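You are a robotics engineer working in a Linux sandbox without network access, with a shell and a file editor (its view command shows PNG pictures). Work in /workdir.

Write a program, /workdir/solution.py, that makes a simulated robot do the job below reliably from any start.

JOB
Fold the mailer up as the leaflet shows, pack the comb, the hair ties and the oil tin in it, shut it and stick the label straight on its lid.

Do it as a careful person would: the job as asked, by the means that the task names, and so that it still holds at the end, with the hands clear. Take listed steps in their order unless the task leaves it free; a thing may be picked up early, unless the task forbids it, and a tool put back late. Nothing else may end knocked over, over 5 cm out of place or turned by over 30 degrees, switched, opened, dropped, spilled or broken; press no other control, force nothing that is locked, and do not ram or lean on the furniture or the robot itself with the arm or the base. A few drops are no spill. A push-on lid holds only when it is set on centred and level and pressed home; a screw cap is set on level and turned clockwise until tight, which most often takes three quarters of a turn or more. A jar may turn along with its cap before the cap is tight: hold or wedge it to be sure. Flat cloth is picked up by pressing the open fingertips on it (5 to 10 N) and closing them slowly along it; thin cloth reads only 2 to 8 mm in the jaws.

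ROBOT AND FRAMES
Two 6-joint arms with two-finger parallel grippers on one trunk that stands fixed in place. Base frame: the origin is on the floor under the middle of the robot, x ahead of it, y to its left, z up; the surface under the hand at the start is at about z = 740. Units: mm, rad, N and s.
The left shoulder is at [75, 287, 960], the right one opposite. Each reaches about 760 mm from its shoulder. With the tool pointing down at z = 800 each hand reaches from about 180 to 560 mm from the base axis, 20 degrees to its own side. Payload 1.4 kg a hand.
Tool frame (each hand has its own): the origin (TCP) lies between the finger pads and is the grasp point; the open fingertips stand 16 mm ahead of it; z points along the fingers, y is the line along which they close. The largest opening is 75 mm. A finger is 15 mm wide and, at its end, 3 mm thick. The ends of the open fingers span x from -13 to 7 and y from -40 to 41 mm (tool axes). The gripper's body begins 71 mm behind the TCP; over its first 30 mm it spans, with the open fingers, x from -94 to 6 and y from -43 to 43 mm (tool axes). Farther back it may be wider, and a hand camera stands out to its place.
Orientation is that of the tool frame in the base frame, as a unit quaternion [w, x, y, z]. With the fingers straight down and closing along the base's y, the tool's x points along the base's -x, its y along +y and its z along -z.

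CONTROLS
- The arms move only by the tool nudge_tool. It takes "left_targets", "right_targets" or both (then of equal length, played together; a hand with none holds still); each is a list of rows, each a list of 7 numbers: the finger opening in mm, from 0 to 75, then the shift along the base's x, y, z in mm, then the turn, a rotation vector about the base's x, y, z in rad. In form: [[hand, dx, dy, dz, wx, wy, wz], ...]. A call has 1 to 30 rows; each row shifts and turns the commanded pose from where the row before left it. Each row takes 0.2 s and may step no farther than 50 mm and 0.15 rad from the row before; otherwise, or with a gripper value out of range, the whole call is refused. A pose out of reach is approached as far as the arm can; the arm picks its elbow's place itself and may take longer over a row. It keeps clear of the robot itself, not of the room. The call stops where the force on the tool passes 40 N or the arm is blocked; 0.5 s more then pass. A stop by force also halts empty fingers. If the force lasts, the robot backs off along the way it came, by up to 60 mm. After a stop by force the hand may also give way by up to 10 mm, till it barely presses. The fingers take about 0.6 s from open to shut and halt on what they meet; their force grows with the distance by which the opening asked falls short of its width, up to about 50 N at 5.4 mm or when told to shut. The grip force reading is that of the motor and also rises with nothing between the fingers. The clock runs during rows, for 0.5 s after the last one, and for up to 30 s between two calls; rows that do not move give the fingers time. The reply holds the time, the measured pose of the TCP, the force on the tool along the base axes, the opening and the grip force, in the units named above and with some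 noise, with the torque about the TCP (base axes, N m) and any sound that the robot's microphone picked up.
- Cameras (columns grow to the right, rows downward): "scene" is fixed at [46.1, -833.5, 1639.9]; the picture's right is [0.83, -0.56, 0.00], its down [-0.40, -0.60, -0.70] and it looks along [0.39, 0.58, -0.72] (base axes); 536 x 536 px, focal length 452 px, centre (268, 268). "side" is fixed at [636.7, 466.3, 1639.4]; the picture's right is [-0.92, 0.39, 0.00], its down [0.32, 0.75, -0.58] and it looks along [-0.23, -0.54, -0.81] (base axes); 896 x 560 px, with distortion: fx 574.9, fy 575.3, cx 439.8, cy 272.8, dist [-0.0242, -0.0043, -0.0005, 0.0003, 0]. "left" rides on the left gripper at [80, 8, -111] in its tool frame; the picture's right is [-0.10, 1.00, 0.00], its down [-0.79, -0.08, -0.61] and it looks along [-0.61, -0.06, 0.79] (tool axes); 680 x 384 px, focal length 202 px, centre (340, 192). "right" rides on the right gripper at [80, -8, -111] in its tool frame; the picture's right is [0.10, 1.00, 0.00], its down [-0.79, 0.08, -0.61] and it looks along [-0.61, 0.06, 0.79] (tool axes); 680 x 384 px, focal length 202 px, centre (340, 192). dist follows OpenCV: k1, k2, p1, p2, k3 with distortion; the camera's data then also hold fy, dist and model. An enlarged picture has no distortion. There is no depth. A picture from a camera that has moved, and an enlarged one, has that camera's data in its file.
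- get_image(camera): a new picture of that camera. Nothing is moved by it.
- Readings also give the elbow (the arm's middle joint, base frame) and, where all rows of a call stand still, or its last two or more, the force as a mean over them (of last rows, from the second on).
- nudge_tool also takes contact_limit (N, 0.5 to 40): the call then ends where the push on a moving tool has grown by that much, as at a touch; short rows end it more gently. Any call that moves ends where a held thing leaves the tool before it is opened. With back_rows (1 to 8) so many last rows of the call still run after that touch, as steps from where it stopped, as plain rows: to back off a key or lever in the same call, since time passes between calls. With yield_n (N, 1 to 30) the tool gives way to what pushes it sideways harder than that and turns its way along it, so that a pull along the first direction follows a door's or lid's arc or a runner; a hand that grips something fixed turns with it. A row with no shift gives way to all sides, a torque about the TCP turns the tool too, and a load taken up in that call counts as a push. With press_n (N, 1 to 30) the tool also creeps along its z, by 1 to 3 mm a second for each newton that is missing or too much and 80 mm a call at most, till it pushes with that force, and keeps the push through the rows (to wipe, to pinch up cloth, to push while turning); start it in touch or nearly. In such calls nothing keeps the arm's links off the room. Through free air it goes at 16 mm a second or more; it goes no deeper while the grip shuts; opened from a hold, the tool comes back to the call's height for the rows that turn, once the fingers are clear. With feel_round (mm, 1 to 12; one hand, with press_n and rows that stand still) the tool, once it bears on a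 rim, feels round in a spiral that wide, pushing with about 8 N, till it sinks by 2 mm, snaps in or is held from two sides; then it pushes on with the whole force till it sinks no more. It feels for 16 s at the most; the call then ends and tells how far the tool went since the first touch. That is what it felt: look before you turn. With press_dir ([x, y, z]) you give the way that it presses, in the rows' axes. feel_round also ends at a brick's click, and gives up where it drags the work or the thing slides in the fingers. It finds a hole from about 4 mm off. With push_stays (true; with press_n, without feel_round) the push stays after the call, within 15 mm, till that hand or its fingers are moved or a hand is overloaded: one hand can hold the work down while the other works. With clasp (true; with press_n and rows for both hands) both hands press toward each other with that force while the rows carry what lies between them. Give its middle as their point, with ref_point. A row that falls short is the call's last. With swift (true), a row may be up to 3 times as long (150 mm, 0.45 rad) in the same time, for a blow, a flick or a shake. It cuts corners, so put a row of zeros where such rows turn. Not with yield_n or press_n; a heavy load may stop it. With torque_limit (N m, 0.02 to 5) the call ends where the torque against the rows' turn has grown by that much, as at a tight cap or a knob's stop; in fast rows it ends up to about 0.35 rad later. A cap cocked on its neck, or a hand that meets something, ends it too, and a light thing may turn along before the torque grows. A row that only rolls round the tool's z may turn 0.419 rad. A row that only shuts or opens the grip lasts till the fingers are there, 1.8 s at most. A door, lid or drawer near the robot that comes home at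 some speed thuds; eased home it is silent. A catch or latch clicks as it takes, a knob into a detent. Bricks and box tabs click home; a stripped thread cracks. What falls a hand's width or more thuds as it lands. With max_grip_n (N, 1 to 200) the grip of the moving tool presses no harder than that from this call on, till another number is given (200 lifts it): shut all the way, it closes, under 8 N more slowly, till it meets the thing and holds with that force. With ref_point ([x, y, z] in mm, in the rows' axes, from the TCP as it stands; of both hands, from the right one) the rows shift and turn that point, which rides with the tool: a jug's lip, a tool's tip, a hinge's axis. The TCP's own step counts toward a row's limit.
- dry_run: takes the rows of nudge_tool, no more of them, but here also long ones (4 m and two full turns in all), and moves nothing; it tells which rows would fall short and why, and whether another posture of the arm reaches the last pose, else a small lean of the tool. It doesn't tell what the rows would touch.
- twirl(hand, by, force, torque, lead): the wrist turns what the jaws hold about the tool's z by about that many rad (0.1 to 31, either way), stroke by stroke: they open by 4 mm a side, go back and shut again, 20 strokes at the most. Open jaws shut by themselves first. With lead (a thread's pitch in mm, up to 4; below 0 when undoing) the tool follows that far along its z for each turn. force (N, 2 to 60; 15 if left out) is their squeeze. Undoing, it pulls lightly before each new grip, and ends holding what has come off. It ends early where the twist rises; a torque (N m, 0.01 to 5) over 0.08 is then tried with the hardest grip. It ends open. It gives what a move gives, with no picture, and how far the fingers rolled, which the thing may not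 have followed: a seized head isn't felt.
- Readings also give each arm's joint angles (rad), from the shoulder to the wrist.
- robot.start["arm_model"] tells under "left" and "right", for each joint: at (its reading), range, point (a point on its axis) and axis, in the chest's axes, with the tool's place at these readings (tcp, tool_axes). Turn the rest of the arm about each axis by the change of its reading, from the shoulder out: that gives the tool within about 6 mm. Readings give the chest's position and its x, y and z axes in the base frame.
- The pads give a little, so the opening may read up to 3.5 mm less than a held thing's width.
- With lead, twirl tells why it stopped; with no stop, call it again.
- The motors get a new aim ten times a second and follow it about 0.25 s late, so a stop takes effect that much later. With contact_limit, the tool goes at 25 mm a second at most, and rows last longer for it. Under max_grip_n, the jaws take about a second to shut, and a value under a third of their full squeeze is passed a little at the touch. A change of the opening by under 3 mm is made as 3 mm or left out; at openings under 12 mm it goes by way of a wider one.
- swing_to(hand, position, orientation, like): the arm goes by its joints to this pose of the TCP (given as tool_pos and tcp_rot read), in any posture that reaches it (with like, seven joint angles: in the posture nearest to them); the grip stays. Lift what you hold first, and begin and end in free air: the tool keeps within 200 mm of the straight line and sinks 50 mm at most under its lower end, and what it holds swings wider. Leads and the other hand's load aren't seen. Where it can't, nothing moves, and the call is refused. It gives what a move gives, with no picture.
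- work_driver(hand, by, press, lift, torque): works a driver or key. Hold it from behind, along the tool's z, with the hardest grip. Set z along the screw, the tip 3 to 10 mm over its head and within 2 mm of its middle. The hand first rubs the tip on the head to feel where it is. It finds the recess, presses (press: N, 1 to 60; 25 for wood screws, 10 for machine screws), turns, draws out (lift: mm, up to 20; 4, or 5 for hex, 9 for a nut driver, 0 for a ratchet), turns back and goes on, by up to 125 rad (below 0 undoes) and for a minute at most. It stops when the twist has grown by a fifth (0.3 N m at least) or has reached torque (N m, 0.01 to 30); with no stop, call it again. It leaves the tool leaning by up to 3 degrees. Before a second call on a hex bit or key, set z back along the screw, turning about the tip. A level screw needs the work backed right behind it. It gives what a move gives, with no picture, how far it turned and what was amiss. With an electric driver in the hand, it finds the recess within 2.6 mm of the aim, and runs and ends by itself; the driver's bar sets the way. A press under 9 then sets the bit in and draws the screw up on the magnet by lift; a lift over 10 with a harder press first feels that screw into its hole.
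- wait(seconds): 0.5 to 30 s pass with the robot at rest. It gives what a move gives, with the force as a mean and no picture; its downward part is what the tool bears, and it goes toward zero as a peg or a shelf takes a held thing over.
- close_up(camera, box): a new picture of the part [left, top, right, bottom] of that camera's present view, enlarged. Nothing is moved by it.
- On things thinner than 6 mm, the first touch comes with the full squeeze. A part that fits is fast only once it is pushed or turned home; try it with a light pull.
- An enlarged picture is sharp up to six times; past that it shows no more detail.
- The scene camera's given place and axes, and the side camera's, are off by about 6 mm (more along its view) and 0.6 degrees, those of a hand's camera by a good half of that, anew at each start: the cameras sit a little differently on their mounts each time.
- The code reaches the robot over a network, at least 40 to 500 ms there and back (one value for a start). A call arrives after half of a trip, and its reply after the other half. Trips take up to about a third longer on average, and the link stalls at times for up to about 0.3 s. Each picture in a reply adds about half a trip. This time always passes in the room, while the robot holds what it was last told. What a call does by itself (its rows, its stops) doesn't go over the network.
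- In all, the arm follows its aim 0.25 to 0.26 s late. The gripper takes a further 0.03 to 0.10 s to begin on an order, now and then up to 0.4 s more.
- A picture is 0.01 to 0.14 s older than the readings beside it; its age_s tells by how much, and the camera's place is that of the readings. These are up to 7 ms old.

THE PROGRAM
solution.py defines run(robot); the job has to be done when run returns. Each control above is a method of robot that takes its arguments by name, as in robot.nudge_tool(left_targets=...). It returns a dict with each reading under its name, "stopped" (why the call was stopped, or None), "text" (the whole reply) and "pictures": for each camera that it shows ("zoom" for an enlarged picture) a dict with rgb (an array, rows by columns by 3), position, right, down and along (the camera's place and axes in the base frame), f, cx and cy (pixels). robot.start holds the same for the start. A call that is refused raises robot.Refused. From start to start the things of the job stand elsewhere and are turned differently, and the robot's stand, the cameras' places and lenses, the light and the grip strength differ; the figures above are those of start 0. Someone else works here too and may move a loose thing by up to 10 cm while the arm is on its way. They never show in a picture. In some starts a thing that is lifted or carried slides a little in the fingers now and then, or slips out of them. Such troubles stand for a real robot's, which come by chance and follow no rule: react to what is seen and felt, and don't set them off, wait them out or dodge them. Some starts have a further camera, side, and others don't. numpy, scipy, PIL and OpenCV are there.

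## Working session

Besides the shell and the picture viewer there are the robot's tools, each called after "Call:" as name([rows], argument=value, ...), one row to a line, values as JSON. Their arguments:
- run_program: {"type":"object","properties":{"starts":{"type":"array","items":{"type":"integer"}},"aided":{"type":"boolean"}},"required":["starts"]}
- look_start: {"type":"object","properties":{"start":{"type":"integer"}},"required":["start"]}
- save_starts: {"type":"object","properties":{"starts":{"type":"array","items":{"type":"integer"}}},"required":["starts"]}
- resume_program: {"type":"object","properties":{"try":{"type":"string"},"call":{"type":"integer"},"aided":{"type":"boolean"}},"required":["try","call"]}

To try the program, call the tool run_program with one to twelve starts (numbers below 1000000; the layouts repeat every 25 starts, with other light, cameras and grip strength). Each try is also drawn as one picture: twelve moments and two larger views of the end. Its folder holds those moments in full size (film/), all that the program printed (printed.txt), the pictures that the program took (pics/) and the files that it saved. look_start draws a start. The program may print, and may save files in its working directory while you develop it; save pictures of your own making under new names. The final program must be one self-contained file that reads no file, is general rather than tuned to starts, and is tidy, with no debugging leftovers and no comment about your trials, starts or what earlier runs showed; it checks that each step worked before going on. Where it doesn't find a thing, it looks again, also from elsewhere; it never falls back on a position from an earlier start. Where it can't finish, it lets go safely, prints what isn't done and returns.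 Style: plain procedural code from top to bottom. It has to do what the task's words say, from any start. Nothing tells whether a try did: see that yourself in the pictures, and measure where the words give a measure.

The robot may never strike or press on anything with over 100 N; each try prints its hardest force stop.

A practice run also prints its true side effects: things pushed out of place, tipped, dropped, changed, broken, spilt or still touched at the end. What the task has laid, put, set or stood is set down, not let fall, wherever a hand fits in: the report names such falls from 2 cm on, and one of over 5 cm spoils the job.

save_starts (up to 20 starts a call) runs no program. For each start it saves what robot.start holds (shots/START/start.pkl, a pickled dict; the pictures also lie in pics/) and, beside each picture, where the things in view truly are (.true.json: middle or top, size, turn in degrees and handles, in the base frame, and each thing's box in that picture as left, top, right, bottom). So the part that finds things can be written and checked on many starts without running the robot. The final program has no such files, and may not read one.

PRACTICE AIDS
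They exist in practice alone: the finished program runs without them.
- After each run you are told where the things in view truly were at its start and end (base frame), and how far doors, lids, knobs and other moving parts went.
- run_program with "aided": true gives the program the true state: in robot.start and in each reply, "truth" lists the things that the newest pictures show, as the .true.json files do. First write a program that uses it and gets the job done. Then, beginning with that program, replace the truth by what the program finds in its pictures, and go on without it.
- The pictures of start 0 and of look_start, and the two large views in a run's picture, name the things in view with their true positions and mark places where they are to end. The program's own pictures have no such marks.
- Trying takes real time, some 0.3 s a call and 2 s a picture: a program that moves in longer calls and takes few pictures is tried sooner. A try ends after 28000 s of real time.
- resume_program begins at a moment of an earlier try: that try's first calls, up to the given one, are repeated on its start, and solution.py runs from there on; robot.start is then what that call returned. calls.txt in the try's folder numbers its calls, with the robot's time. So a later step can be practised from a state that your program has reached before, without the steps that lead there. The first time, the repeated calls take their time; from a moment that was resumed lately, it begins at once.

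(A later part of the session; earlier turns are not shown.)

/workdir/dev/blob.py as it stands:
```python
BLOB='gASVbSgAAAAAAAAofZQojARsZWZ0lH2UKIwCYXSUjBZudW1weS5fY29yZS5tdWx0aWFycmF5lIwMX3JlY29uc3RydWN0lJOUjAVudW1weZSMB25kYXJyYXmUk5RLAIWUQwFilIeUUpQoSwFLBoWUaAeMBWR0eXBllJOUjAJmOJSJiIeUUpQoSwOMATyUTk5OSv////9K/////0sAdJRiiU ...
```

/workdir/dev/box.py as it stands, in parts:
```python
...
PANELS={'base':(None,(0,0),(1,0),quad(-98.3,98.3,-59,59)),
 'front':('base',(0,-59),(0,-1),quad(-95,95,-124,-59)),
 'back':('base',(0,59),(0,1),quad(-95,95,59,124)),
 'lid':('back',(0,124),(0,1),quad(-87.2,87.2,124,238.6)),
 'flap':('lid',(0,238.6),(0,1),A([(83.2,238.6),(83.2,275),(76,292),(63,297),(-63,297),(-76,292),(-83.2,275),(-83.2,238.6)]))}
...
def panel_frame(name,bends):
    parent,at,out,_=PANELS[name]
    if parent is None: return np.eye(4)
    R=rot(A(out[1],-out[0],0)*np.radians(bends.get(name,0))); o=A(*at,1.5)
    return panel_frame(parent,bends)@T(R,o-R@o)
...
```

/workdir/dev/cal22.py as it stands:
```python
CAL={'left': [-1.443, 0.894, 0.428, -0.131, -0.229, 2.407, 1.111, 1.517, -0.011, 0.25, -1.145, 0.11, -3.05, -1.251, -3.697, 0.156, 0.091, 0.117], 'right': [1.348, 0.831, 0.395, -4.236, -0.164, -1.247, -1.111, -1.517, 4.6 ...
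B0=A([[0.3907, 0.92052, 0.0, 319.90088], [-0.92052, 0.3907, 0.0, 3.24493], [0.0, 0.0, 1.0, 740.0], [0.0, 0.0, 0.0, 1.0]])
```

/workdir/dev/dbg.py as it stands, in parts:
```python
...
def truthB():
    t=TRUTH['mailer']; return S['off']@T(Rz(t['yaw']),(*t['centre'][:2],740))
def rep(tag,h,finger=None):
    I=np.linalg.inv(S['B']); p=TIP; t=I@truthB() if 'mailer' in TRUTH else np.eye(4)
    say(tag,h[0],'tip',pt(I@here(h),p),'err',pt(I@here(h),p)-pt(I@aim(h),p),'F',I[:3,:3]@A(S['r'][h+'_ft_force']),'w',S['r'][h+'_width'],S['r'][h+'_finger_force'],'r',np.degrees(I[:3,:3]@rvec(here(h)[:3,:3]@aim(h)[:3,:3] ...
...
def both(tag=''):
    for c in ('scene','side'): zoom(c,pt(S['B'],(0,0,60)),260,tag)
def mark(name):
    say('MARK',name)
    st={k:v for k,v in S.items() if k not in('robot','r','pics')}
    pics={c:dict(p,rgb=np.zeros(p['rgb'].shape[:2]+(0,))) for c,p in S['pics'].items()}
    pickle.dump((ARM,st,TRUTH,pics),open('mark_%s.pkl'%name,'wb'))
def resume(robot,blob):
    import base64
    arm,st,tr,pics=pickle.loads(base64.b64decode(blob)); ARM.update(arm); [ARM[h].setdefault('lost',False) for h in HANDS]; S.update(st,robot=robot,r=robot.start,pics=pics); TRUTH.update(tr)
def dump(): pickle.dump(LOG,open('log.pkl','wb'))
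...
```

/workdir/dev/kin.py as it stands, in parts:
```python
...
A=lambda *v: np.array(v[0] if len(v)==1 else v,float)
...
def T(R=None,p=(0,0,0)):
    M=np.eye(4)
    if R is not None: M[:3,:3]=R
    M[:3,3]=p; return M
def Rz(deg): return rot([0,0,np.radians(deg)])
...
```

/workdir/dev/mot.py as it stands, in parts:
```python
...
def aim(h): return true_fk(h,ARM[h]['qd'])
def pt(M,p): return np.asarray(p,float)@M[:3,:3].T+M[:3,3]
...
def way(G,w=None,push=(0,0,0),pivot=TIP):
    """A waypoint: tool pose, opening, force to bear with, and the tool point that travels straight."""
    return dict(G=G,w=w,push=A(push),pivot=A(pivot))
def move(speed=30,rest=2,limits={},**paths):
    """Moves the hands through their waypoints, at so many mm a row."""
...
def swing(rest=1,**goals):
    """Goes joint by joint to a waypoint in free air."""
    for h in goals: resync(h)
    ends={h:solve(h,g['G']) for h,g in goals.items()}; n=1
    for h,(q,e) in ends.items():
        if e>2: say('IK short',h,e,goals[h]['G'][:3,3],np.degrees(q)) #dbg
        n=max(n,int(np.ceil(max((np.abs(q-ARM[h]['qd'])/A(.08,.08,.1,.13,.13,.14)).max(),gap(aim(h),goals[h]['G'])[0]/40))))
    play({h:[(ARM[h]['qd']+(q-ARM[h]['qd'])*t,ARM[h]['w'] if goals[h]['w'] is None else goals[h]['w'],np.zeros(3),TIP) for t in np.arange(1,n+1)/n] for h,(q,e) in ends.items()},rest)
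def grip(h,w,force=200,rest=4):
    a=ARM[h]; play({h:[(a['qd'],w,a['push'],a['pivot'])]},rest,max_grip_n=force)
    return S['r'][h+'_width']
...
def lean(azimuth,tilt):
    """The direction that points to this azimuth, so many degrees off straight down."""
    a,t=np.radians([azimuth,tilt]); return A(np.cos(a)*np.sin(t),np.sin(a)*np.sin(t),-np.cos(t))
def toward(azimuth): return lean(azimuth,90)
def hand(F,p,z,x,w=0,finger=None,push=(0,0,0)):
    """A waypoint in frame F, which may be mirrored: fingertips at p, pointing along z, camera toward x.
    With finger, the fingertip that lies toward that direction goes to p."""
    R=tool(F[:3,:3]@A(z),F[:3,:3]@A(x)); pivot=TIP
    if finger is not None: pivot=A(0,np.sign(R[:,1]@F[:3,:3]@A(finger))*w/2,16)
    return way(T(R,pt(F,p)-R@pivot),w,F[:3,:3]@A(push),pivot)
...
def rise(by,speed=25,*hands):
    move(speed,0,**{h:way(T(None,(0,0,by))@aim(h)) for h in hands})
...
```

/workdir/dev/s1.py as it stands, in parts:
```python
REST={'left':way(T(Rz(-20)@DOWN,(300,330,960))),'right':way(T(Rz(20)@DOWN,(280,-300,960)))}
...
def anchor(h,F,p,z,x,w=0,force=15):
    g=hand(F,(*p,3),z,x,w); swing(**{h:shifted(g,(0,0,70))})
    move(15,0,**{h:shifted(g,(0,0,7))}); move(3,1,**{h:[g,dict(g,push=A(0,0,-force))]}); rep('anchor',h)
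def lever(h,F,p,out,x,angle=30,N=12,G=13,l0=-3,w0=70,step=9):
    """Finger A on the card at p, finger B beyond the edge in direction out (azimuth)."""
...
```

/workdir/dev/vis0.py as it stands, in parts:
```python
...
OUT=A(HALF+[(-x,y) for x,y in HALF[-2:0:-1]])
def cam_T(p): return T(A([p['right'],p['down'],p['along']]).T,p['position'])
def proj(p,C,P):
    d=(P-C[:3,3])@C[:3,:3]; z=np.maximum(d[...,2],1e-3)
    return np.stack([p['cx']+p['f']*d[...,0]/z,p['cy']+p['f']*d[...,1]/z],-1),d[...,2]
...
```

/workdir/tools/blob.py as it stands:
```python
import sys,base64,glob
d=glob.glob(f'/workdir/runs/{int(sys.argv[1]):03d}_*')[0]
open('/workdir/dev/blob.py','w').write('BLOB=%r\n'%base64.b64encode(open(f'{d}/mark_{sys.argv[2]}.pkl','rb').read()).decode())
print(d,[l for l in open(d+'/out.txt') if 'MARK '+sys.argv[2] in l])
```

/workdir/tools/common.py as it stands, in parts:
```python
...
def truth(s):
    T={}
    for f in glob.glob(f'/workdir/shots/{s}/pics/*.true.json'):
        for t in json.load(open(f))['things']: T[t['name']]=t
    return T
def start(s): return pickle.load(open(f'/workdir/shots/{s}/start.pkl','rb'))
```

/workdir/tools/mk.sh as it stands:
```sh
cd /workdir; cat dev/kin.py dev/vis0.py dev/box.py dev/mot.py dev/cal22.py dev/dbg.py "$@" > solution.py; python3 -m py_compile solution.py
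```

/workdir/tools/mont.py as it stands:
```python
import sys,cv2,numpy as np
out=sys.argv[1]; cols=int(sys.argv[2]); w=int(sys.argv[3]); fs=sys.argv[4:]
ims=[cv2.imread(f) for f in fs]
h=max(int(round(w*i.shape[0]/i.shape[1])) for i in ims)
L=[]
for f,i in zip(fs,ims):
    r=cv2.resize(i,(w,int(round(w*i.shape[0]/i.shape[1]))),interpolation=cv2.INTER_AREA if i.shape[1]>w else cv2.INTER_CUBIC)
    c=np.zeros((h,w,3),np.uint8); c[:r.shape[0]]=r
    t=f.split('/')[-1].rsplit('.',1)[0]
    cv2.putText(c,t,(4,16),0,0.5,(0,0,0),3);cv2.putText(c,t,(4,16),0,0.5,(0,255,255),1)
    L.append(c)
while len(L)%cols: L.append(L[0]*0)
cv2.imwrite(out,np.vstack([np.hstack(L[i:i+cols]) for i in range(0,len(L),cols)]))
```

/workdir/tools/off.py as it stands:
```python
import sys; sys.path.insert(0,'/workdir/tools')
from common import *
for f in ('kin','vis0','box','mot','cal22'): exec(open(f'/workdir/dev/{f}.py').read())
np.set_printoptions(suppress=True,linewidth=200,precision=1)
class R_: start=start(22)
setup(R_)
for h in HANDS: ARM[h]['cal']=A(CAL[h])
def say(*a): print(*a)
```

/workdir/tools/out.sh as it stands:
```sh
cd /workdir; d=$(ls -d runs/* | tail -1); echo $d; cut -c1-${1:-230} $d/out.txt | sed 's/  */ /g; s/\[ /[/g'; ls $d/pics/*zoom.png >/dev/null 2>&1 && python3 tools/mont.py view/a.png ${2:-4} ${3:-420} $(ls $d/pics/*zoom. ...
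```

```bash
cd /workdir; python3 - <<'E'
s=open('dev/s1.py').read()
s+='''CREASE=0.021
def hinge(name):
    """The crease's length, and its place and outward direction on the flat blank."""
    _,at,out,poly=PANELS[name]; along=poly@A(out[1],-out[0]); return np.ptp(along),A(at),A(out)
def against(B,name,bends,p,angle,z,x,rest=0,w=0,finger=None):
    """The waypoint that holds a panel at this angle, with the tips on its outer face at p."""
    length,at,out=hinge(name); F=panel_frame(name,{**bends,name:angle})
    force=CREASE*length*np.clip(angle-rest,0,0.4*angle+8.4)/((A(p)-at)@out)
    return hand(B,pt(F,(*p,-2.5)),z,x,w,finger,F[:3,2]*force)
def sprung(angle): return 0.6*(angle-14)
def overbend(h,B,name,bends,p,plan,cam,rest,top):
    plan=A(plan)
    def at(a,rest):
        az,tilt=(np.interp(a,plan[:,0],plan[:,i]) for i in (1,2))
        return against(B,name,bends,p,a,lean(az,tilt),toward(az+cam),rest)
    for a in np.linspace(plan[0,0],top,5)[1:]:
        move(6,1,**{h:[at(x,rest) for x in (a-(top-plan[0,0])/8,a)]}); rep('to %d'%a,h)
    rest=sprung(top)
    move(10,1,**{h:[at(a,rest) for a in np.linspace(top,rest-15,7)[1:]]}); rep('back',h)
def lift_off(*hands,by=70):
    move(8,0,**{h:way(T(None,(0,0,4))@aim(h)) for h in hands}); rise(by,20,*hands)
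'''
open('dev/s1.py','w').write(s)
E
cat > dev/e9.py <<'E'
def run(robot):
    resume(robot,BLOB); B=S['B']
    lift_off('right')
    for i in range(3):
        if lever('right',B,(40,-56),-90,180,24) and i: break
    anchor('right',B,(45,-30),lean(160,40),toward(-70),0,12)
    for i in range(3):
        if lever('left',B,(-77,193),180,-90,24) and i: break
    h='left'
    def f(p,w=40): return hand(B,p,lean(0,55),toward(-90),w,finger=(0,0,-1))
    swing(left=f((-149,193,50))); move(10,1,left=[f((-149,193,10)),f((-149,193,2.5))])
    move(4,1,left=[f(p) for p in ((-135,193,8),(-123,193,24),(-113,193,17))])
    move(4,6,dict(max_grip_n=15),left=f((-112,193,18),0)); rep('pinch',h)
    def pinch(th,phi,tw,w=0,out=0): return hand(B@panel_frame(('wing',-1),{'back':th,('wing',-1):phi}),(-118-out,193,1.5),Rz(tw)@A(1,0,0),Rz(tw)@A(0,-1,0),w)
    move(8,1,left=[pinch(*k) for k in ((15,30,0),(30,25,0),(45,20,-7),(60,15,-15),(75,10,-22),(92,5,-28))]); rep('raised',h)
    move(8,1,left=[pinch(60,8,-15),pinch(42,12,-8)]); grip(h,30,200,1); move(10,1,left=pinch(42,12,-8,30,60)); rep('let go',h)
    lift_off('right'); B=S['B']=truthB()
    anchor('right',B,(205,0),lean(0,0),toward(-90),55,18); mark('E')
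    move(15,0,left=[hand(B,p,lean(az,t),toward(az-90),0) for p,az,t in (((-190,150,60),-10,65),((-170,140,22),-10,62))])
    move(8,1,left=[hand(B,p,lean(az,t),toward(az-90),0) for p,az,t in (((-110,130,20),-25,62),((-70,115,28),-40,65),((-25,104,33),-50,65))]); rep('behind',h)
    overbend(h,B,'back',{},(-25,113),((45,-50,65),(75,-55,60),(90,-50,55),(110,-45,45),(130,-45,35),(150,-45,25),(165,-45,20)),-90,38,162)
    move(15,0,left=hand(B,(-150,130,60),lean(-25,60),toward(-115),0)); rise(120,30,h); lift_off('right'); rep('done',h)
    swing(**REST); both(); mark('F')
    dump()
E
tools/mk.sh dev/blob.py dev/s1.py dev/e9.py
```

```text
(no output)
```

Call:
resume_program(try="023_start22", call=38, aided=true)

```text
start 22: the program ran to its end; ended at 277 s after 77 calls; force stops 0; side effects: none; picture: runs/029_start22/film.png
truly, at the start (base frame, mm): mailer middle [313.0, -4.0, 741.0], turned -68.0 degrees; comb middle [619.0, 320.0, 748.0], turned 14.0 degrees; mailer inside top [317.0, -2.0, 743.0], turned -68.0 degrees; hair ties middle [435.0, 397.0, 748.0], turned 43.0 degrees; oil tin middle [360.0, 240.0, 749.0], turned -49.0 degrees; label middle [412.0, -304.0, 815.0], turned -96.0 degrees; mailer front wall middle [228.0, -37.0, 741.0], turned to 0.0 degrees (shut 90.0, open 0.0); mailer left inner wall middle [239.0, 184.0, 741.0], turned to 0.0 degrees (shut 90.0, open 0.0); mailer left back ear middle [352.0, 142.0, 741.0], turned to 0.0 degrees (shut 90.0, open 0.0); mailer left wall top middle [252.0, 152.0, 741.0], turned to 0.0 degrees (shut 90.0, open 0.0); mailer right front ear middle [274.0, -149.0, 741.0], turned to -0.0 degrees (shut 90.0, open 0.0); mailer left outer wall middle [265.0, 118.0, 741.0],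 turned to -0.0 degrees (shut 90.0, open 0.0); mailer left front ear middle [185.0, 76.0, 741.0], turned to -0.0 degrees (shut 90.0, open 0.0); mailer right outer wall middle [362.0, -125.0, 741.0], turned to -0.0 degrees (shut 90.0, open 0.0); mailer left lid wing middle [442.0, 167.0, 741.0], turned to 0.0 degrees (shut 90.0, open 0.0); mailer back wall middle [399.0, 30.0, 741.0], turned to -0.0 degrees (shut 90.0, open 0.0)
truly, at the end (base frame, mm): mailer middle [349.0, 60.0, 742.0], turned -57.0 degrees; comb middle [432.0, 489.0, 748.0], turned 19.0 degrees; mailer inside top [353.0, 62.0, 743.0], turned -57.0 degrees; hair ties middle [304.0, 512.0, 748.0], turned 28.0 degrees; oil tin middle [224.0, 446.0, 749.0], turned -8.0 degrees; label middle [412.0, -304.0, 815.0], turned -96.0 degrees; mailer left inner wall middle [239.0, 229.0, 742.0], turned to -0.0 degrees (shut 90.0, open 0.0); mailer left back ear middle [359.0, 210.0, 742.0], turned to 0.2 degrees (shut 90.0, open 0.0); mailer left wall top middle [258.0, 199.0, 742.0], turned to 0.1 degrees (shut 90.0, open 0.0); label feeder middle [454.0, -308.0, 777.0], turned -96.0 degrees; mailer left outer wall middle [278.0, 169.0, 742.0], turned to 0.2 degrees (shut 90.0, open 0.0); mailer left lid wing middle [441.0, 252.0, 743.0], turned to 3.4 degrees (shut 90.0, open 0.0); mailer right front ear middle [340.0, -91.0, 745.0], turned to 0.1 degrees (shut 90.0, open 0.0); mailer left front ear middle [208.0, 112.0, 745.0], turned to 0.0 degrees (shut 90.0, open 0.0); mailer back wall middle [426.0, 109.0, 742.0], turned to -0.0 degrees (shut 90.0, open 0.0); mailer lid middle [501.0, 158.0, 742.0], turned to 0.0 degrees (shut 90.0, open 0.0)
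truly, parts that move: mailer front wall turns from 90 (shut) to 0 (open) degrees: 0 at the start, -0.3 to 26.5 on the way, 6 at the end; mailer left inner wall turns from 90 (shut) to 0 (open) degrees: 0 at the start, 0 to 0 on the way, -0 at the end; mailer left back ear turns from 90 (shut) to 0 (open) degrees: 0 at the start, 0 to 0.2 on the way, 0.2 at the end; mailer left wall top turns from 90 (shut) to 0 (open) degrees: 0 at the start, 0 to 0.2 on the way, 0.1 at the end; mailer right front ear turns from 90 (shut) to 0 (open) degrees: -0 at the start, -0 to 0.2 on the way, 0.1 at the end; mailer left outer wall turns from 90 (shut) to 0 (open) degrees: -0 at the start, -0 to 0.3 on the way, 0.2 at the end; mailer left front ear turns from 90 (shut) to 0 (open) degrees: -0 at the start, -0 to -0 on the way, 0 at the end; mailer right outer wall turns from 90 (shut) to 0 (open) degrees: -0 at the start, -0 to 0.1 on the way, -0 at the end
```

```bash
cd /workdir; tools/out.sh 200 2 500 2
```

```text
runs/029_start22
45/113 rolled r tip [43.4 -96.5 2.4] err [3.4 -5.6 -2.4] F [0.2 -1.5 10.6] w 6.7 0.0 r [-1.4 -0.5 -0.1] B [-1. 1. -0.] 
47/117 up r tip [41.3 -90.4 51.8] err [1.3 0.6 0.7] F [0.4 2.6 -0.3] w 74.9 0.0 r [-0.1 0.1 -0.1] B [-2. 6. -0.] 
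54/133 rolled r tip [43.2 -90.7 15.8] err [3.2 -2.2 1.2] F [0.6 -5.4 14.2] w 56.9 15.2 r [-0.3 -0.8 -0.3] B [-1. 3. -0.] fw=26
56/138 up r tip [41.4 -95.3 52.3] err [1.4 -4.4 1.2] F [-0. 1.6 -1. ] w 74.5 0.1 r [-1. -0.1 0.1] B [-1. 3. -0.] fw=6
59/145 anchor r tip [45.8 -31.5 3.5] err [0.8 -1.4 0.5] F [0.8 -3. 16. ] w 0.0 43.9 r [-0.4 -0.1 0.1] B [-1. 3. -0.] fw=6
68/168 rolled l tip [-99.6 193.9 5.4] err [9.5 0.9 -11.3] F [-1. -2.5 9.8] w 18.4 0.0 r [0.6 -1.6 0.6] B [-3. 5. -0.] fw=6 llw=3
70/173 up l tip [-114.9 192.1 50.9] err [-3. -0.9 -0.3] F [1.5 3. 0.1] w 74.5 0.0 r [-0.2 1.4 0.1] B [-3. 5. -0.] fw=6 llw=3
75/186 rolled l tip [-114.4 192.1 2.9] err [-2.5 -0.9 -2.8] F [-2.3 -1.2 11.6] w 29.0 0.0 r [-0.3 0.8 -0.1] B [-3. 5. -0.] fw=6
77/189 up l tip [-111.7 194.4 50.8] err [0.3 1.5 -0.3] F [1.8 3. -0.2] w 74.5 0.1 r [0.4 0.5 0. ] B [-3. 5. -0.] fw=6 llw=3
85/206 rolled l tip [-115.1 190.6 2.4] err [-3.2 -2.4 -3.3] F [-1.5 -2. 12.7] w 28.4 0.0 r [-0.8 1. -0.4] B [-3. 5. -0.] fw=6
87/210 up l tip [-112.5 194.5 51.2] err [-0.5 1.5 0. ] F [2.6 2.9 0.1] w 74.7 0.0 r [0.4 0.4 -0. ] B [-3. 5. -0.] fw=6 llw=3
91/221 pinch l tip [-111.6 196.3 16.6] err [0.4 3.3 -1.4] F [0.7 -1.2 1.3] w 0.0 43.7 r [0.5 0.1 -0.2] B [-1. 8. -2.] fw=6 llw=3
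93/228 raised l tip [-118.7 52.8 135.4] err [-0.8 1.2 0.1] F [0.4 2.6 -0.2] w 0.0 43.6 r [-0.1 -0.2 0.1] B [-1. 8. -2.] fw=6 llw~3
96/236 let go l tip [-176.4 148.3 102.9] err [-0.4 2.4 -2.3] F [0.5 0.2 -2. ] w 30.1 0.2 r [-0.1 0.7 0.2] B [-1. 8. -2.] fw=6 llw=3
101/246 anchor r tip [204.7 -1.1 -0.1] err [-0.3 -1.1 -3.1] F [0.6 -0.3 21.7] w 55.1 0.1 r [-0.3 -0. -0.1] B [0. 0. -0.] fw~6 llw=3
101/246 MARK E
103/254 behind l tip [-25.3 102.7 31.5] err [-0.3 -1.3 -1.5] F [-1.6 -4.5 1.5] w 0.0 43.6 r [-0.1 -0.1 -0.1] B [0. 0. -0.] fw~6 llw=3
104/256 to 74 l tip [-25.6 67.8 57.8] err [-0.6 -9.7 5.5] F [1.5 3.3 -1.3] w 0.0 43.7 r [-2.6 1. 0. ] B [0. 0. -0.] fw~6 llw=3
105/258 to 103 l tip [-32. 32. 56.] err [-7. -18.2 1. ] F [1.2 3.3 -2. ] w 0.0 43.7 r [-3.7 1.7 -0.9] B [0. 0. -0.] fw=6 llw~3
106/260 to 132 l tip [-35.8 9.1 38.6] err [-10.8 -16.2 -5.3] F [1.5 3.3 -1.5] w 0.0 43.4 r [-3.1 2.6 -1.1] B [0. 0. -0.] fw=6 llw~3
107/262 to 162 l tip [-37. 1.3 10.5] err [-12. -7.6 -11.5] F [-0.5 1. 1.8] w 0.0 43.5 r [-0.9 2.6 -1.1] B [0. 0. -0.] fw=6 llw~3
108/266 back l tip [-26.1 79.2 48.8] err [-1.1 1.3 -3.4] F [-1.6 -3.8 1.5] w 0.0 43.3 r [0.4 0.4 -0.1] B [0. 0. -0.] fw~6 llw=3
112/273 done l tip [-149.8 130.5 182.9] err [0.2 0.5 2.9] F [-0.2 -0.5 -1. ] w 0.0 43.6 r [0.6 0.3 -0.4] B [0. 0. -0.] fw~6 llw=3
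115/277 MARK F
```

View /workdir/view/a.png

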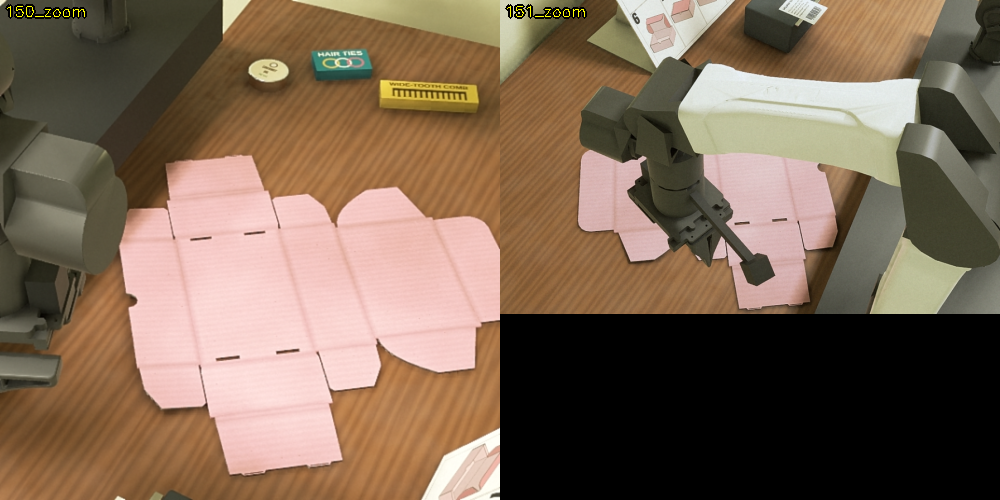

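```bash
cd /workdir; cat tools/common.py; cat tools/mont.py; sed -n '/def seen_q/,$p' dev/mot_old.py; cat dev/e3.py; python3 tools/mont.py view/b.png 4 400 shots/{1,3,7,9,11,14,18,24}/pics/000_right.png shots/{1,3,7,9,11,14,18,24}/pics/000_scene.png
```

```text
import json,pickle,glob,numpy as np,cv2
def truth(s):
    T={}
    for f in glob.glob(f'/workdir/shots/{s}/pics/*.true.json'):
        for t in json.load(open(f))['things']: T[t['name']]=t
    return T
def start(s): return pickle.load(open(f'/workdir/shots/{s}/start.pkl','rb'))
import sys,cv2,numpy as np
out=sys.argv[1]; cols=int(sys.argv[2]); w=int(sys.argv[3]); fs=sys.argv[4:]
ims=[cv2.imread(f) for f in fs]
h=max(int(round(w*i.shape[0]/i.shape[1])) for i in ims)
L=[]
for f,i in zip(fs,ims):
    r=cv2.resize(i,(w,int(round(w*i.shape[0]/i.shape[1]))),interpolation=cv2.INTER_AREA if i.shape[1]>w else cv2.INTER_CUBIC)
    c=np.zeros((h,w,3),np.uint8); c[:r.shape[0]]=r
    t=f.split('/')[-1].rsplit('.',1)[0]
    cv2.putText(c,t,(4,16),0,0.5,(0,0,0),3);cv2.putText(c,t,(4,16),0,0.5,(0,255,255),1)
    L.append(c)
while len(L)%cols: L.append(L[0]*0)
cv2.imwrite(out,np.vstack([np.hstack(L[i:i+cols]) for i in range(0,len(L),cols)]))
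def seen_q(h,p):
    a=ARM[h]
    return ik(a,cam_T(p)@np.linalg.inv(a['cam']),a['q'],-0.1)[0]-PLAY*a['lead']
def calibrate(views,B):
    from scipy.optimize import least_squares
    prior=np.r_[[2.5]*6,5,5,5,.7,.7,.7,3,3,3,.35,.35,.35]
    def res(x):
        Bx=B@T(Rz(x[2]),(x[0],x[1],0)); cal=dict(left=x[3:21],right=x[21:]); out=[x[3:]/np.r_[prior,prior]]
        for h,q,C in views:
            a=true_fk(h,q,cal[h]); b=Bx@C@np.linalg.inv(mount(h,cal[h]))
            out.append(np.r_[(a[:3,3]-b[:3,3])/0.8,np.degrees(rvec(a[:3,:3]@b[:3,:3].T))/0.2])
        return np.concatenate(out)
    r=least_squares(res,np.r_[0,0,0,ARM['left']['cal'],ARM['right']['cal']],loss='soft_l1',f_scale=2); x=r.x
    ARM['left']['cal'],ARM['right']['cal']=x[3:21],x[21:]
    say('cal',x[:3],x[3:21],x[21:],np.sqrt(np.mean(r.fun[36:]**2)))
    return B@T(Rz(x[2]),(x[0],x[1],0))
def trim(*hs,tol=1.2,n=3):
    for _ in range(n):
        bad=[h for h in hs if gap(here(h),aim(h))[0]>tol]
        if not bad: return
        for h in bad:
            a=ARM[h]; e=a['qd']-a['q']; big=np.abs(e)>np.radians([0.08,0.1,0.1,0.2,0.25,0.4])
            same=e*a['lead']>0
            a['extra']=np.where(big,np.where(same,a['extra']+0.8*e,0),a['extra']); a['lead']=np.where(big,np.sign(e),a['lead'])
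        play({h:[ARM[h]['qd']] for h in bad},2)
def tool(z,x):
    z=unit(z); x=unit(A(x)-z*(z@A(x))); return A([x,np.cross(z,x),z]).T
def tip(R,p,at=(0,0,16)): return T(R,A(p)-R@A(at))
def angles():
    return {t['name'][7:]:t['now'] for t in S['r'].get('truth',[]) if 'now' in t and abs(t['now'])>0}
def true_ik(h,G,q):
    a=ARM[h]
    for _ in range(2):
        q,e=ik(a,G@np.linalg.inv(true_fk(h,q))@fk(a,q),q,0.04)
    return q,e
def here(h): return true_fk(h,ARM[h]['q'])
def aim(h): return true_fk(h,ARM[h]['qd'])
def take(r):
    S['r']=r
    for h in HANDS: ARM[h]['q']=A(r[h+'_joint angles'])[J]
    S.setdefault('trace',[]).append({h:(ARM[h]['q'].copy(),ARM[h]['qd'].copy(),ARM[h]['lead'].copy(),ARM[h]['extra'].copy(),r[h+'_ft_force'],r[h+'_torque']) for h in HANDS})
    if r['stopped']: say('STOPPED',r['stopped'])
    x=[l for l in r['text'].split('\n') if not l.startswith(('clock','left_','right_','chest','left joints','right joints','truth'))]
    if x: say('TEXT',x)
def say(*a):
    with open('out.txt','a') as f: print('%.0f'%S['r']['clock'],*[np.round(x,1) if isinstance(x,(np.ndarray,float)) else x for x in a],file=f)
def mix(Ma,Mb,t):
    return T(rot(rvec(Mb[:3,:3]@Ma[:3,:3].T)*t)@Ma[:3,:3],Ma[:3,3]+(Mb[:3,3]-Ma[:3,3])*t)
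def gap(Ma,Mb): return np.linalg.norm(Ma[:3,3]-Mb[:3,3]),np.linalg.norm(rvec(Mb[:3,:3]@Ma[:3,:3].T))
def play(qs,rest=2,**kw):
    """qs: hand -> list of joint vectors"""
    n=max(len(v) for v in qs.values()); rows={h:[] for h in qs}
    for i in range(n+rest):
        steps={}
        for h,v in qs.items():
            a=ARM[h]; q=v[min(i,len(v)-1)]
            a['extra']*=np.exp(-np.abs(q-a['qd'])/0.03)
            b=band(a,q); a['lead']=np.clip(a['lead']+8*(q-a['qd'])/b,-1,1); a['qd']=q
            G=fk(a,q+a['lead']*b+BIAS+a['extra']); c=a['cmd']; a['cmd']=G
            steps[h]=np.r_[G[:3,3]-c[:3,3],rvec(G[:3,:3]@c[:3,:3].T)]
        k=int(max(max(np.linalg.norm(s[:3])/49,np.linalg.norm(s[3:])/0.147) for s in steps.values()))+1
        for h,s in steps.items(): rows[h]+=[[float(ARM[h]['w']),*map(float,s/k)]]*k
    for i in range(0,len(rows[h]),30):
        take(S['robot'].nudge_tool(**{h+'_targets':v[i:i+30] for h,v in rows.items()},**kw))
def move(speed=30,rest=2,kw={},**paths):
    paths={h:[aim(h)]+(p if isinstance(p,list) else [p]) for h,p in paths.items()}
    qs={h:[] for h in paths}; m=max(len(p) for p in paths.values())
    for p in paths.values(): p+=[p[-1]]*(m-len(p))
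    for i in range(m-1):
        n=int(max(max(gap(p[i],p[i+1])[0]/speed,gap(p[i],p[i+1])[1]/min(0.12,speed*0.006)) for p in paths.values()))+1
        for h,p in paths.items():
            for k in range(n):
                q,e=true_ik(h,mix(p[i],p[i+1],(k+1)/n),qs[h][-1] if qs[h] else ARM[h]['qd']); qs[h].append(q)
            if e>2: say('IK short',h,e,p[i+1][:3,3],np.degrees(q))
    play(qs,rest,**kw)
def grip(rest=3,kw={},**w):
    for h,v in w.items(): ARM[h]['w']=v
    play({h:[ARM[h]['qd']] for h in w},rest,**kw)
def shot(cam,box=None,tag=''):
    r=S['robot'].close_up(camera=cam,box=[int(v) for v in box]) if box is not None else S['robot'].get_image(camera=cam)
    p=r['pictures']['zoom' if box is not None else cam]
    S['log'].append(dict(cam=cam,tag=tag,p=p,r={k:v for k,v in S['r'].items() if k.startswith(('left_','right_','clock'))},truth=r.get('truth'),lead={h:ARM[h]['lead'].copy() for h in HANDS}))
    return p
def dump(): pickle.dump(S['log'],open('log.pkl','wb')); pickle.dump(S['trace'],open('trace.pkl','wb'))
np.set_printoptions(suppress=True,linewidth=200,precision=1)
def run(robot):
    setup(robot)
    park={'left':T(DOWN,(300,420,980)),'right':T(DOWN,(260,-420,980))}
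    move(left=park['left'])
    for h,s in(('right',-1),('left',1)):
        for R,p in [(DOWN,(400,0,900)),(DOWN,(400,0,820)),(DOWN,(400,0,900)),(Rz(-45*s)@DOWN,(350,-30*s,860)),(Rz(-90*s)@DOWN,(330,-60*s,860)),(Rz(-130*s)@DOWN,(400,-60*s,840)),(Rz(-45*s)@DOWN,(350,-30*s,860)),
                    (Ry(-30)@DOWN,(420,0,830)),(Rz(-60*s)@Ry(-40)@DOWN,(350,30*s,820)),(Rx(-40*s)@DOWN,(350,0,830)),(Rz(-60*s)@Rx(30*s)@DOWN,(350,0,860)),(Rz(30*s)@DOWN,(380,100*s,860)),(Rz(60*s)@DOWN,(330,130*s,860)),(Rz(-20*s)@Ry(-20)@DOWN,(480,70*s,880)),(Rz(-90*s)@DOWN,(330,180*s,860)),(Rz(-90*s)@Ry(-40)@DOWN,(400,160*s,840))]:
            G=T(R,p); move(rest=5,**{h:G}); M=here(h)
            say(h,M[:3,3]-G[:3,3],np.degrees(ARM[h]['q']-ARM[h]['qd'])); shot(h,tag='cal')
        move(**{h:park[h]})
    move(left=T(Rz(-90)@Ry(-45)@DOWN,(350,130,1000)),right=T(DOWN,(350,-100,960)),rest=4)
    for w in (75,0):
        grip(right=w)
        shot('left',(230,20,480,260),'g')
    move(right=T(Rz(90)@DOWN,(350,-60,960)),rest=4)
    for w in (0,75):
        grip(right=w)
        shot('left',(230,20,480,260),'g')
    shot('right',(250,130,430,260),'g')
    dump()
```

View /workdir/view/b.png

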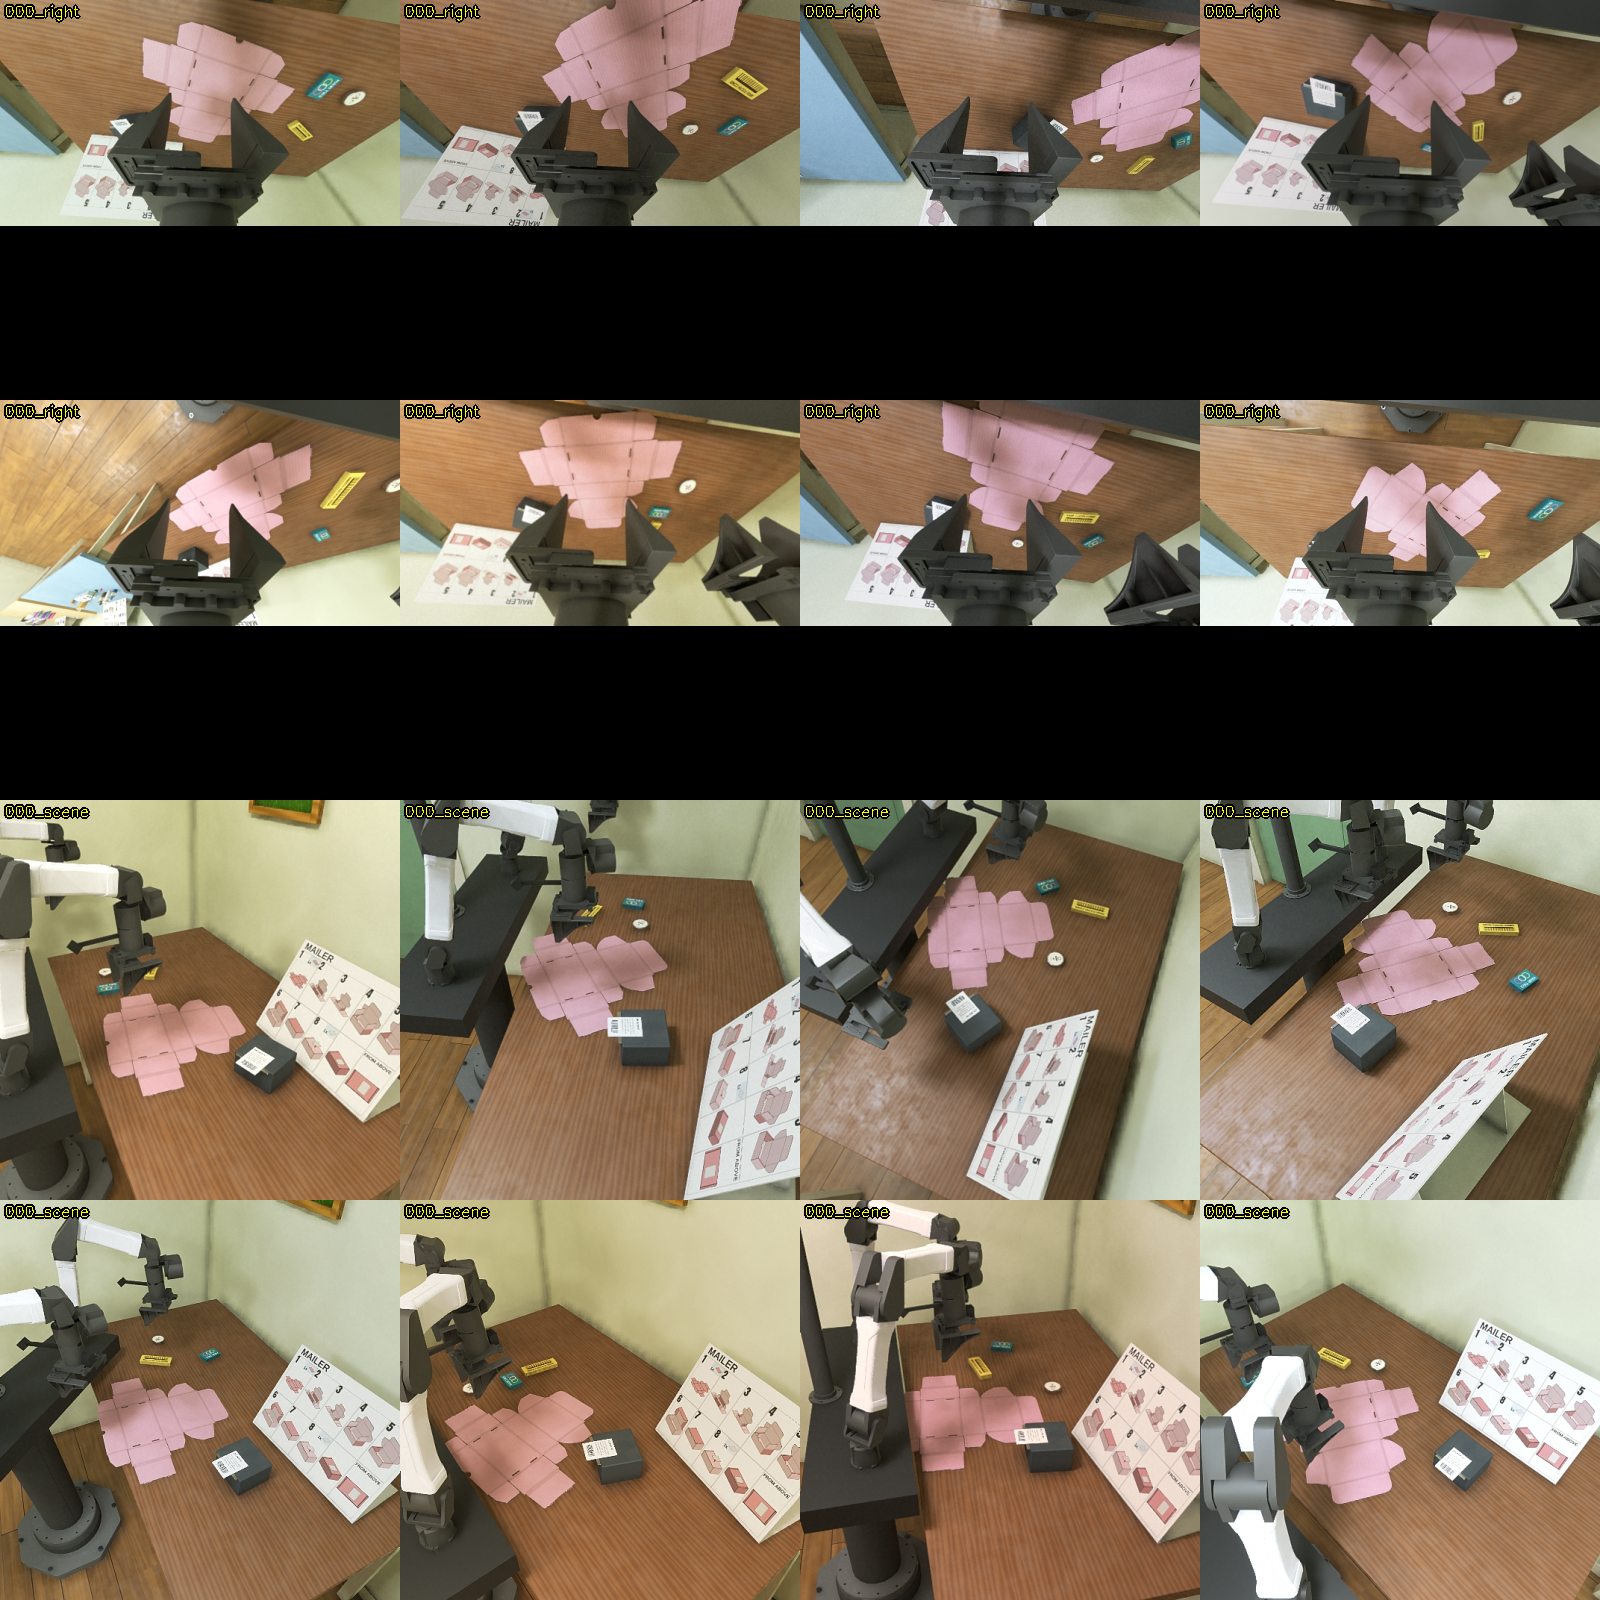

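```bash
cd /workdir; cat > tools/col.py <<'E'
exec(open('/workdir/tools/off.py').read())
np.set_printoptions(precision=2)
im=np.zeros((500,1500,3),np.uint8); rows=[]
for s in range(25):
    st=start(s); t=truth(s)['mailer']; B=T(Rz(t['yaw']),(*t['centre'][:2],740))
    for ci,c in enumerate(('left','right','scene')):
        p=st['pictures'][c]; rgb=cv2.GaussianBlur(p['rgb'].astype('f4'),(0,0),0.8); H,W=rgb.shape[:2]
        uv,z=proj(p,cam_T(p),pt(B,np.c_[OUT,np.zeros(len(OUT))])); m=np.zeros((H,W),np.uint8); cv2.fillPoly(m,[np.int32(uv)],1)
        k=25 if ci<2 else 11
        ins=cv2.erode(m,np.ones((k,k)))>0; ring=(cv2.dilate(m,np.ones((3*k,3*k)))>0)&(cv2.dilate(m,np.ones((k,k)))==0)
        L=np.log(rgb+3); u=L[...,0]-L[...,1]; v=L[...,2]-L[...,1]
        red=u>0.17
        a=ins&red; b=ring&red
        if a.sum()<200: continue
        g=(np.median(u[330:380,300:380]),np.median(v[330:380,300:380]),np.median(rgb[330:380,300:380,1])) if ci<2 else (0,0,0)
        rows.append((s,ci,np.median(u[a]),np.median(v[a]),np.percentile(v[a],5),np.median(rgb[a][:,1]),np.median(u[b]),np.median(v[b]),np.percentile(v[b],90),np.median(rgb[b][:,1]),*g))
R=A(rows); print('cols: pink u v v5 G | table u v v90 G | grip u v G')
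for ci in range(3):
    X=R[R[:,1]==ci][:,2:]; print(ci,len(X)); print(X.min(0)); print(np.median(X,0)); print(X.max(0)); print('dv',np.percentile(X[:,1]-X[:,5],[0,50,100]),'pink-grip u,v',np.percentile(X[:,0]-X[:,8],[0,50,100]),np.percentile(X[:,1]-X[:,9],[0,50,100]))
print(R[R[:,0]<4])
E
python3 tools/col.py
```

```text
cols: pink u v v5 G | table u v v90 G | grip u v G
0 25
[  0.2   -0.17  -0.37 127.87   0.22  -0.46  -0.34  82.58  -0.08  -0.22  49.33]
[  0.25  -0.03  -0.12 161.95   0.29  -0.37  -0.27 101.03  -0.01  -0.15  65.97]
[  0.34   0.09   0.06 196.18   0.38  -0.3   -0.08 142.55   0.08  -0.05 106.7 ]
dv [0.23 0.34 0.42] pink-grip u,v [0.22 0.27 0.3 ] [0.01 0.11 0.16]
1 25
[  0.2   -0.13  -0.27 133.85   0.24  -0.52  -0.43  76.8   -0.08  -0.29  41.36]
[  0.25  -0.03  -0.12 162.51   0.31  -0.43  -0.3   95.85  -0.02  -0.17  51.84]
[  0.29   0.1    0.06 193.68   0.38  -0.32  -0.21 116.3    0.07  -0.04  63.5 ]
dv [0.36 0.39 0.46] pink-grip u,v [0.19 0.27 0.3 ] [0.1  0.14 0.21]
2 25
[  0.22  -0.12  -0.32 114.56   0.25  -0.51  -0.46  73.74   0.     0.     0.  ]
[  0.29  -0.05  -0.13 145.25   0.33  -0.44  -0.39  85.05   0.     0.     0.  ]
[  0.37   0.06   0.   174.12   0.4   -0.3   -0.22 105.6    0.     0.     0.  ]
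dv [0.35 0.39 0.47] pink-grip u,v [0.22 0.29 0.37] [-0.12 -0.05  0.06]
[[  0.     0.     0.34  -0.12  -0.31 139.93   0.37  -0.46  -0.34  91.5    0.05  -0.2   65.62]
 [  0.     1.     0.28  -0.02  -0.08 171.16   0.33  -0.39  -0.3  103.18   0.    -0.16  46.56]
 [  0.     2.     0.31  -0.08  -0.17 127.71   0.35  -0.47  -0.39  74.99   0.     0.     0.  ]
 [  1.     0.     0.23  -0.03  -0.12 178.16   0.26  -0.34  -0.28 113.66  -0.03  -0.16  65.97]
 [  1.     1.     0.22  -0.05  -0.12 160.1    0.28  -0.43  -0.28  98.78  -0.05  -0.17  56.95]
 [  1.     2.     0.28  -0.07  -0.14 160.53   0.35  -0.48  -0.44  91.14   0.     0.     0.  ]
 [  2.     0.     0.26  -0.07  -0.12 161.95   0.29  -0.4   -0.29  98.21  -0.01  -0.22  50.95]
 [  2.     1.     0.29  -0.06  -0.11 145.98   0.34  -0.43  -0.29  86.8    0.01  -0.18  41.36]
 [  2.     2.     0.3   -0.08  -0.13 125.65   0.33  -0.46  -0.41  76.     0.     0.     0.  ]
 [  3.     0.     0.24  -0.02  -0.07 196.18   0.26  -0.32  -0.2  142.11  -0.03  -0.12  66.56]
 [  3.     1.     0.27  -0.03  -0.11 133.85   0.32  -0.4   -0.24  84.77  -0.02  -0.17  41.49]
 [  3.     2.     0.26  -0.01  -0.07 139.24   0.3   -0.38  -0.33  90.3    0.     0.     0.  ]]
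```

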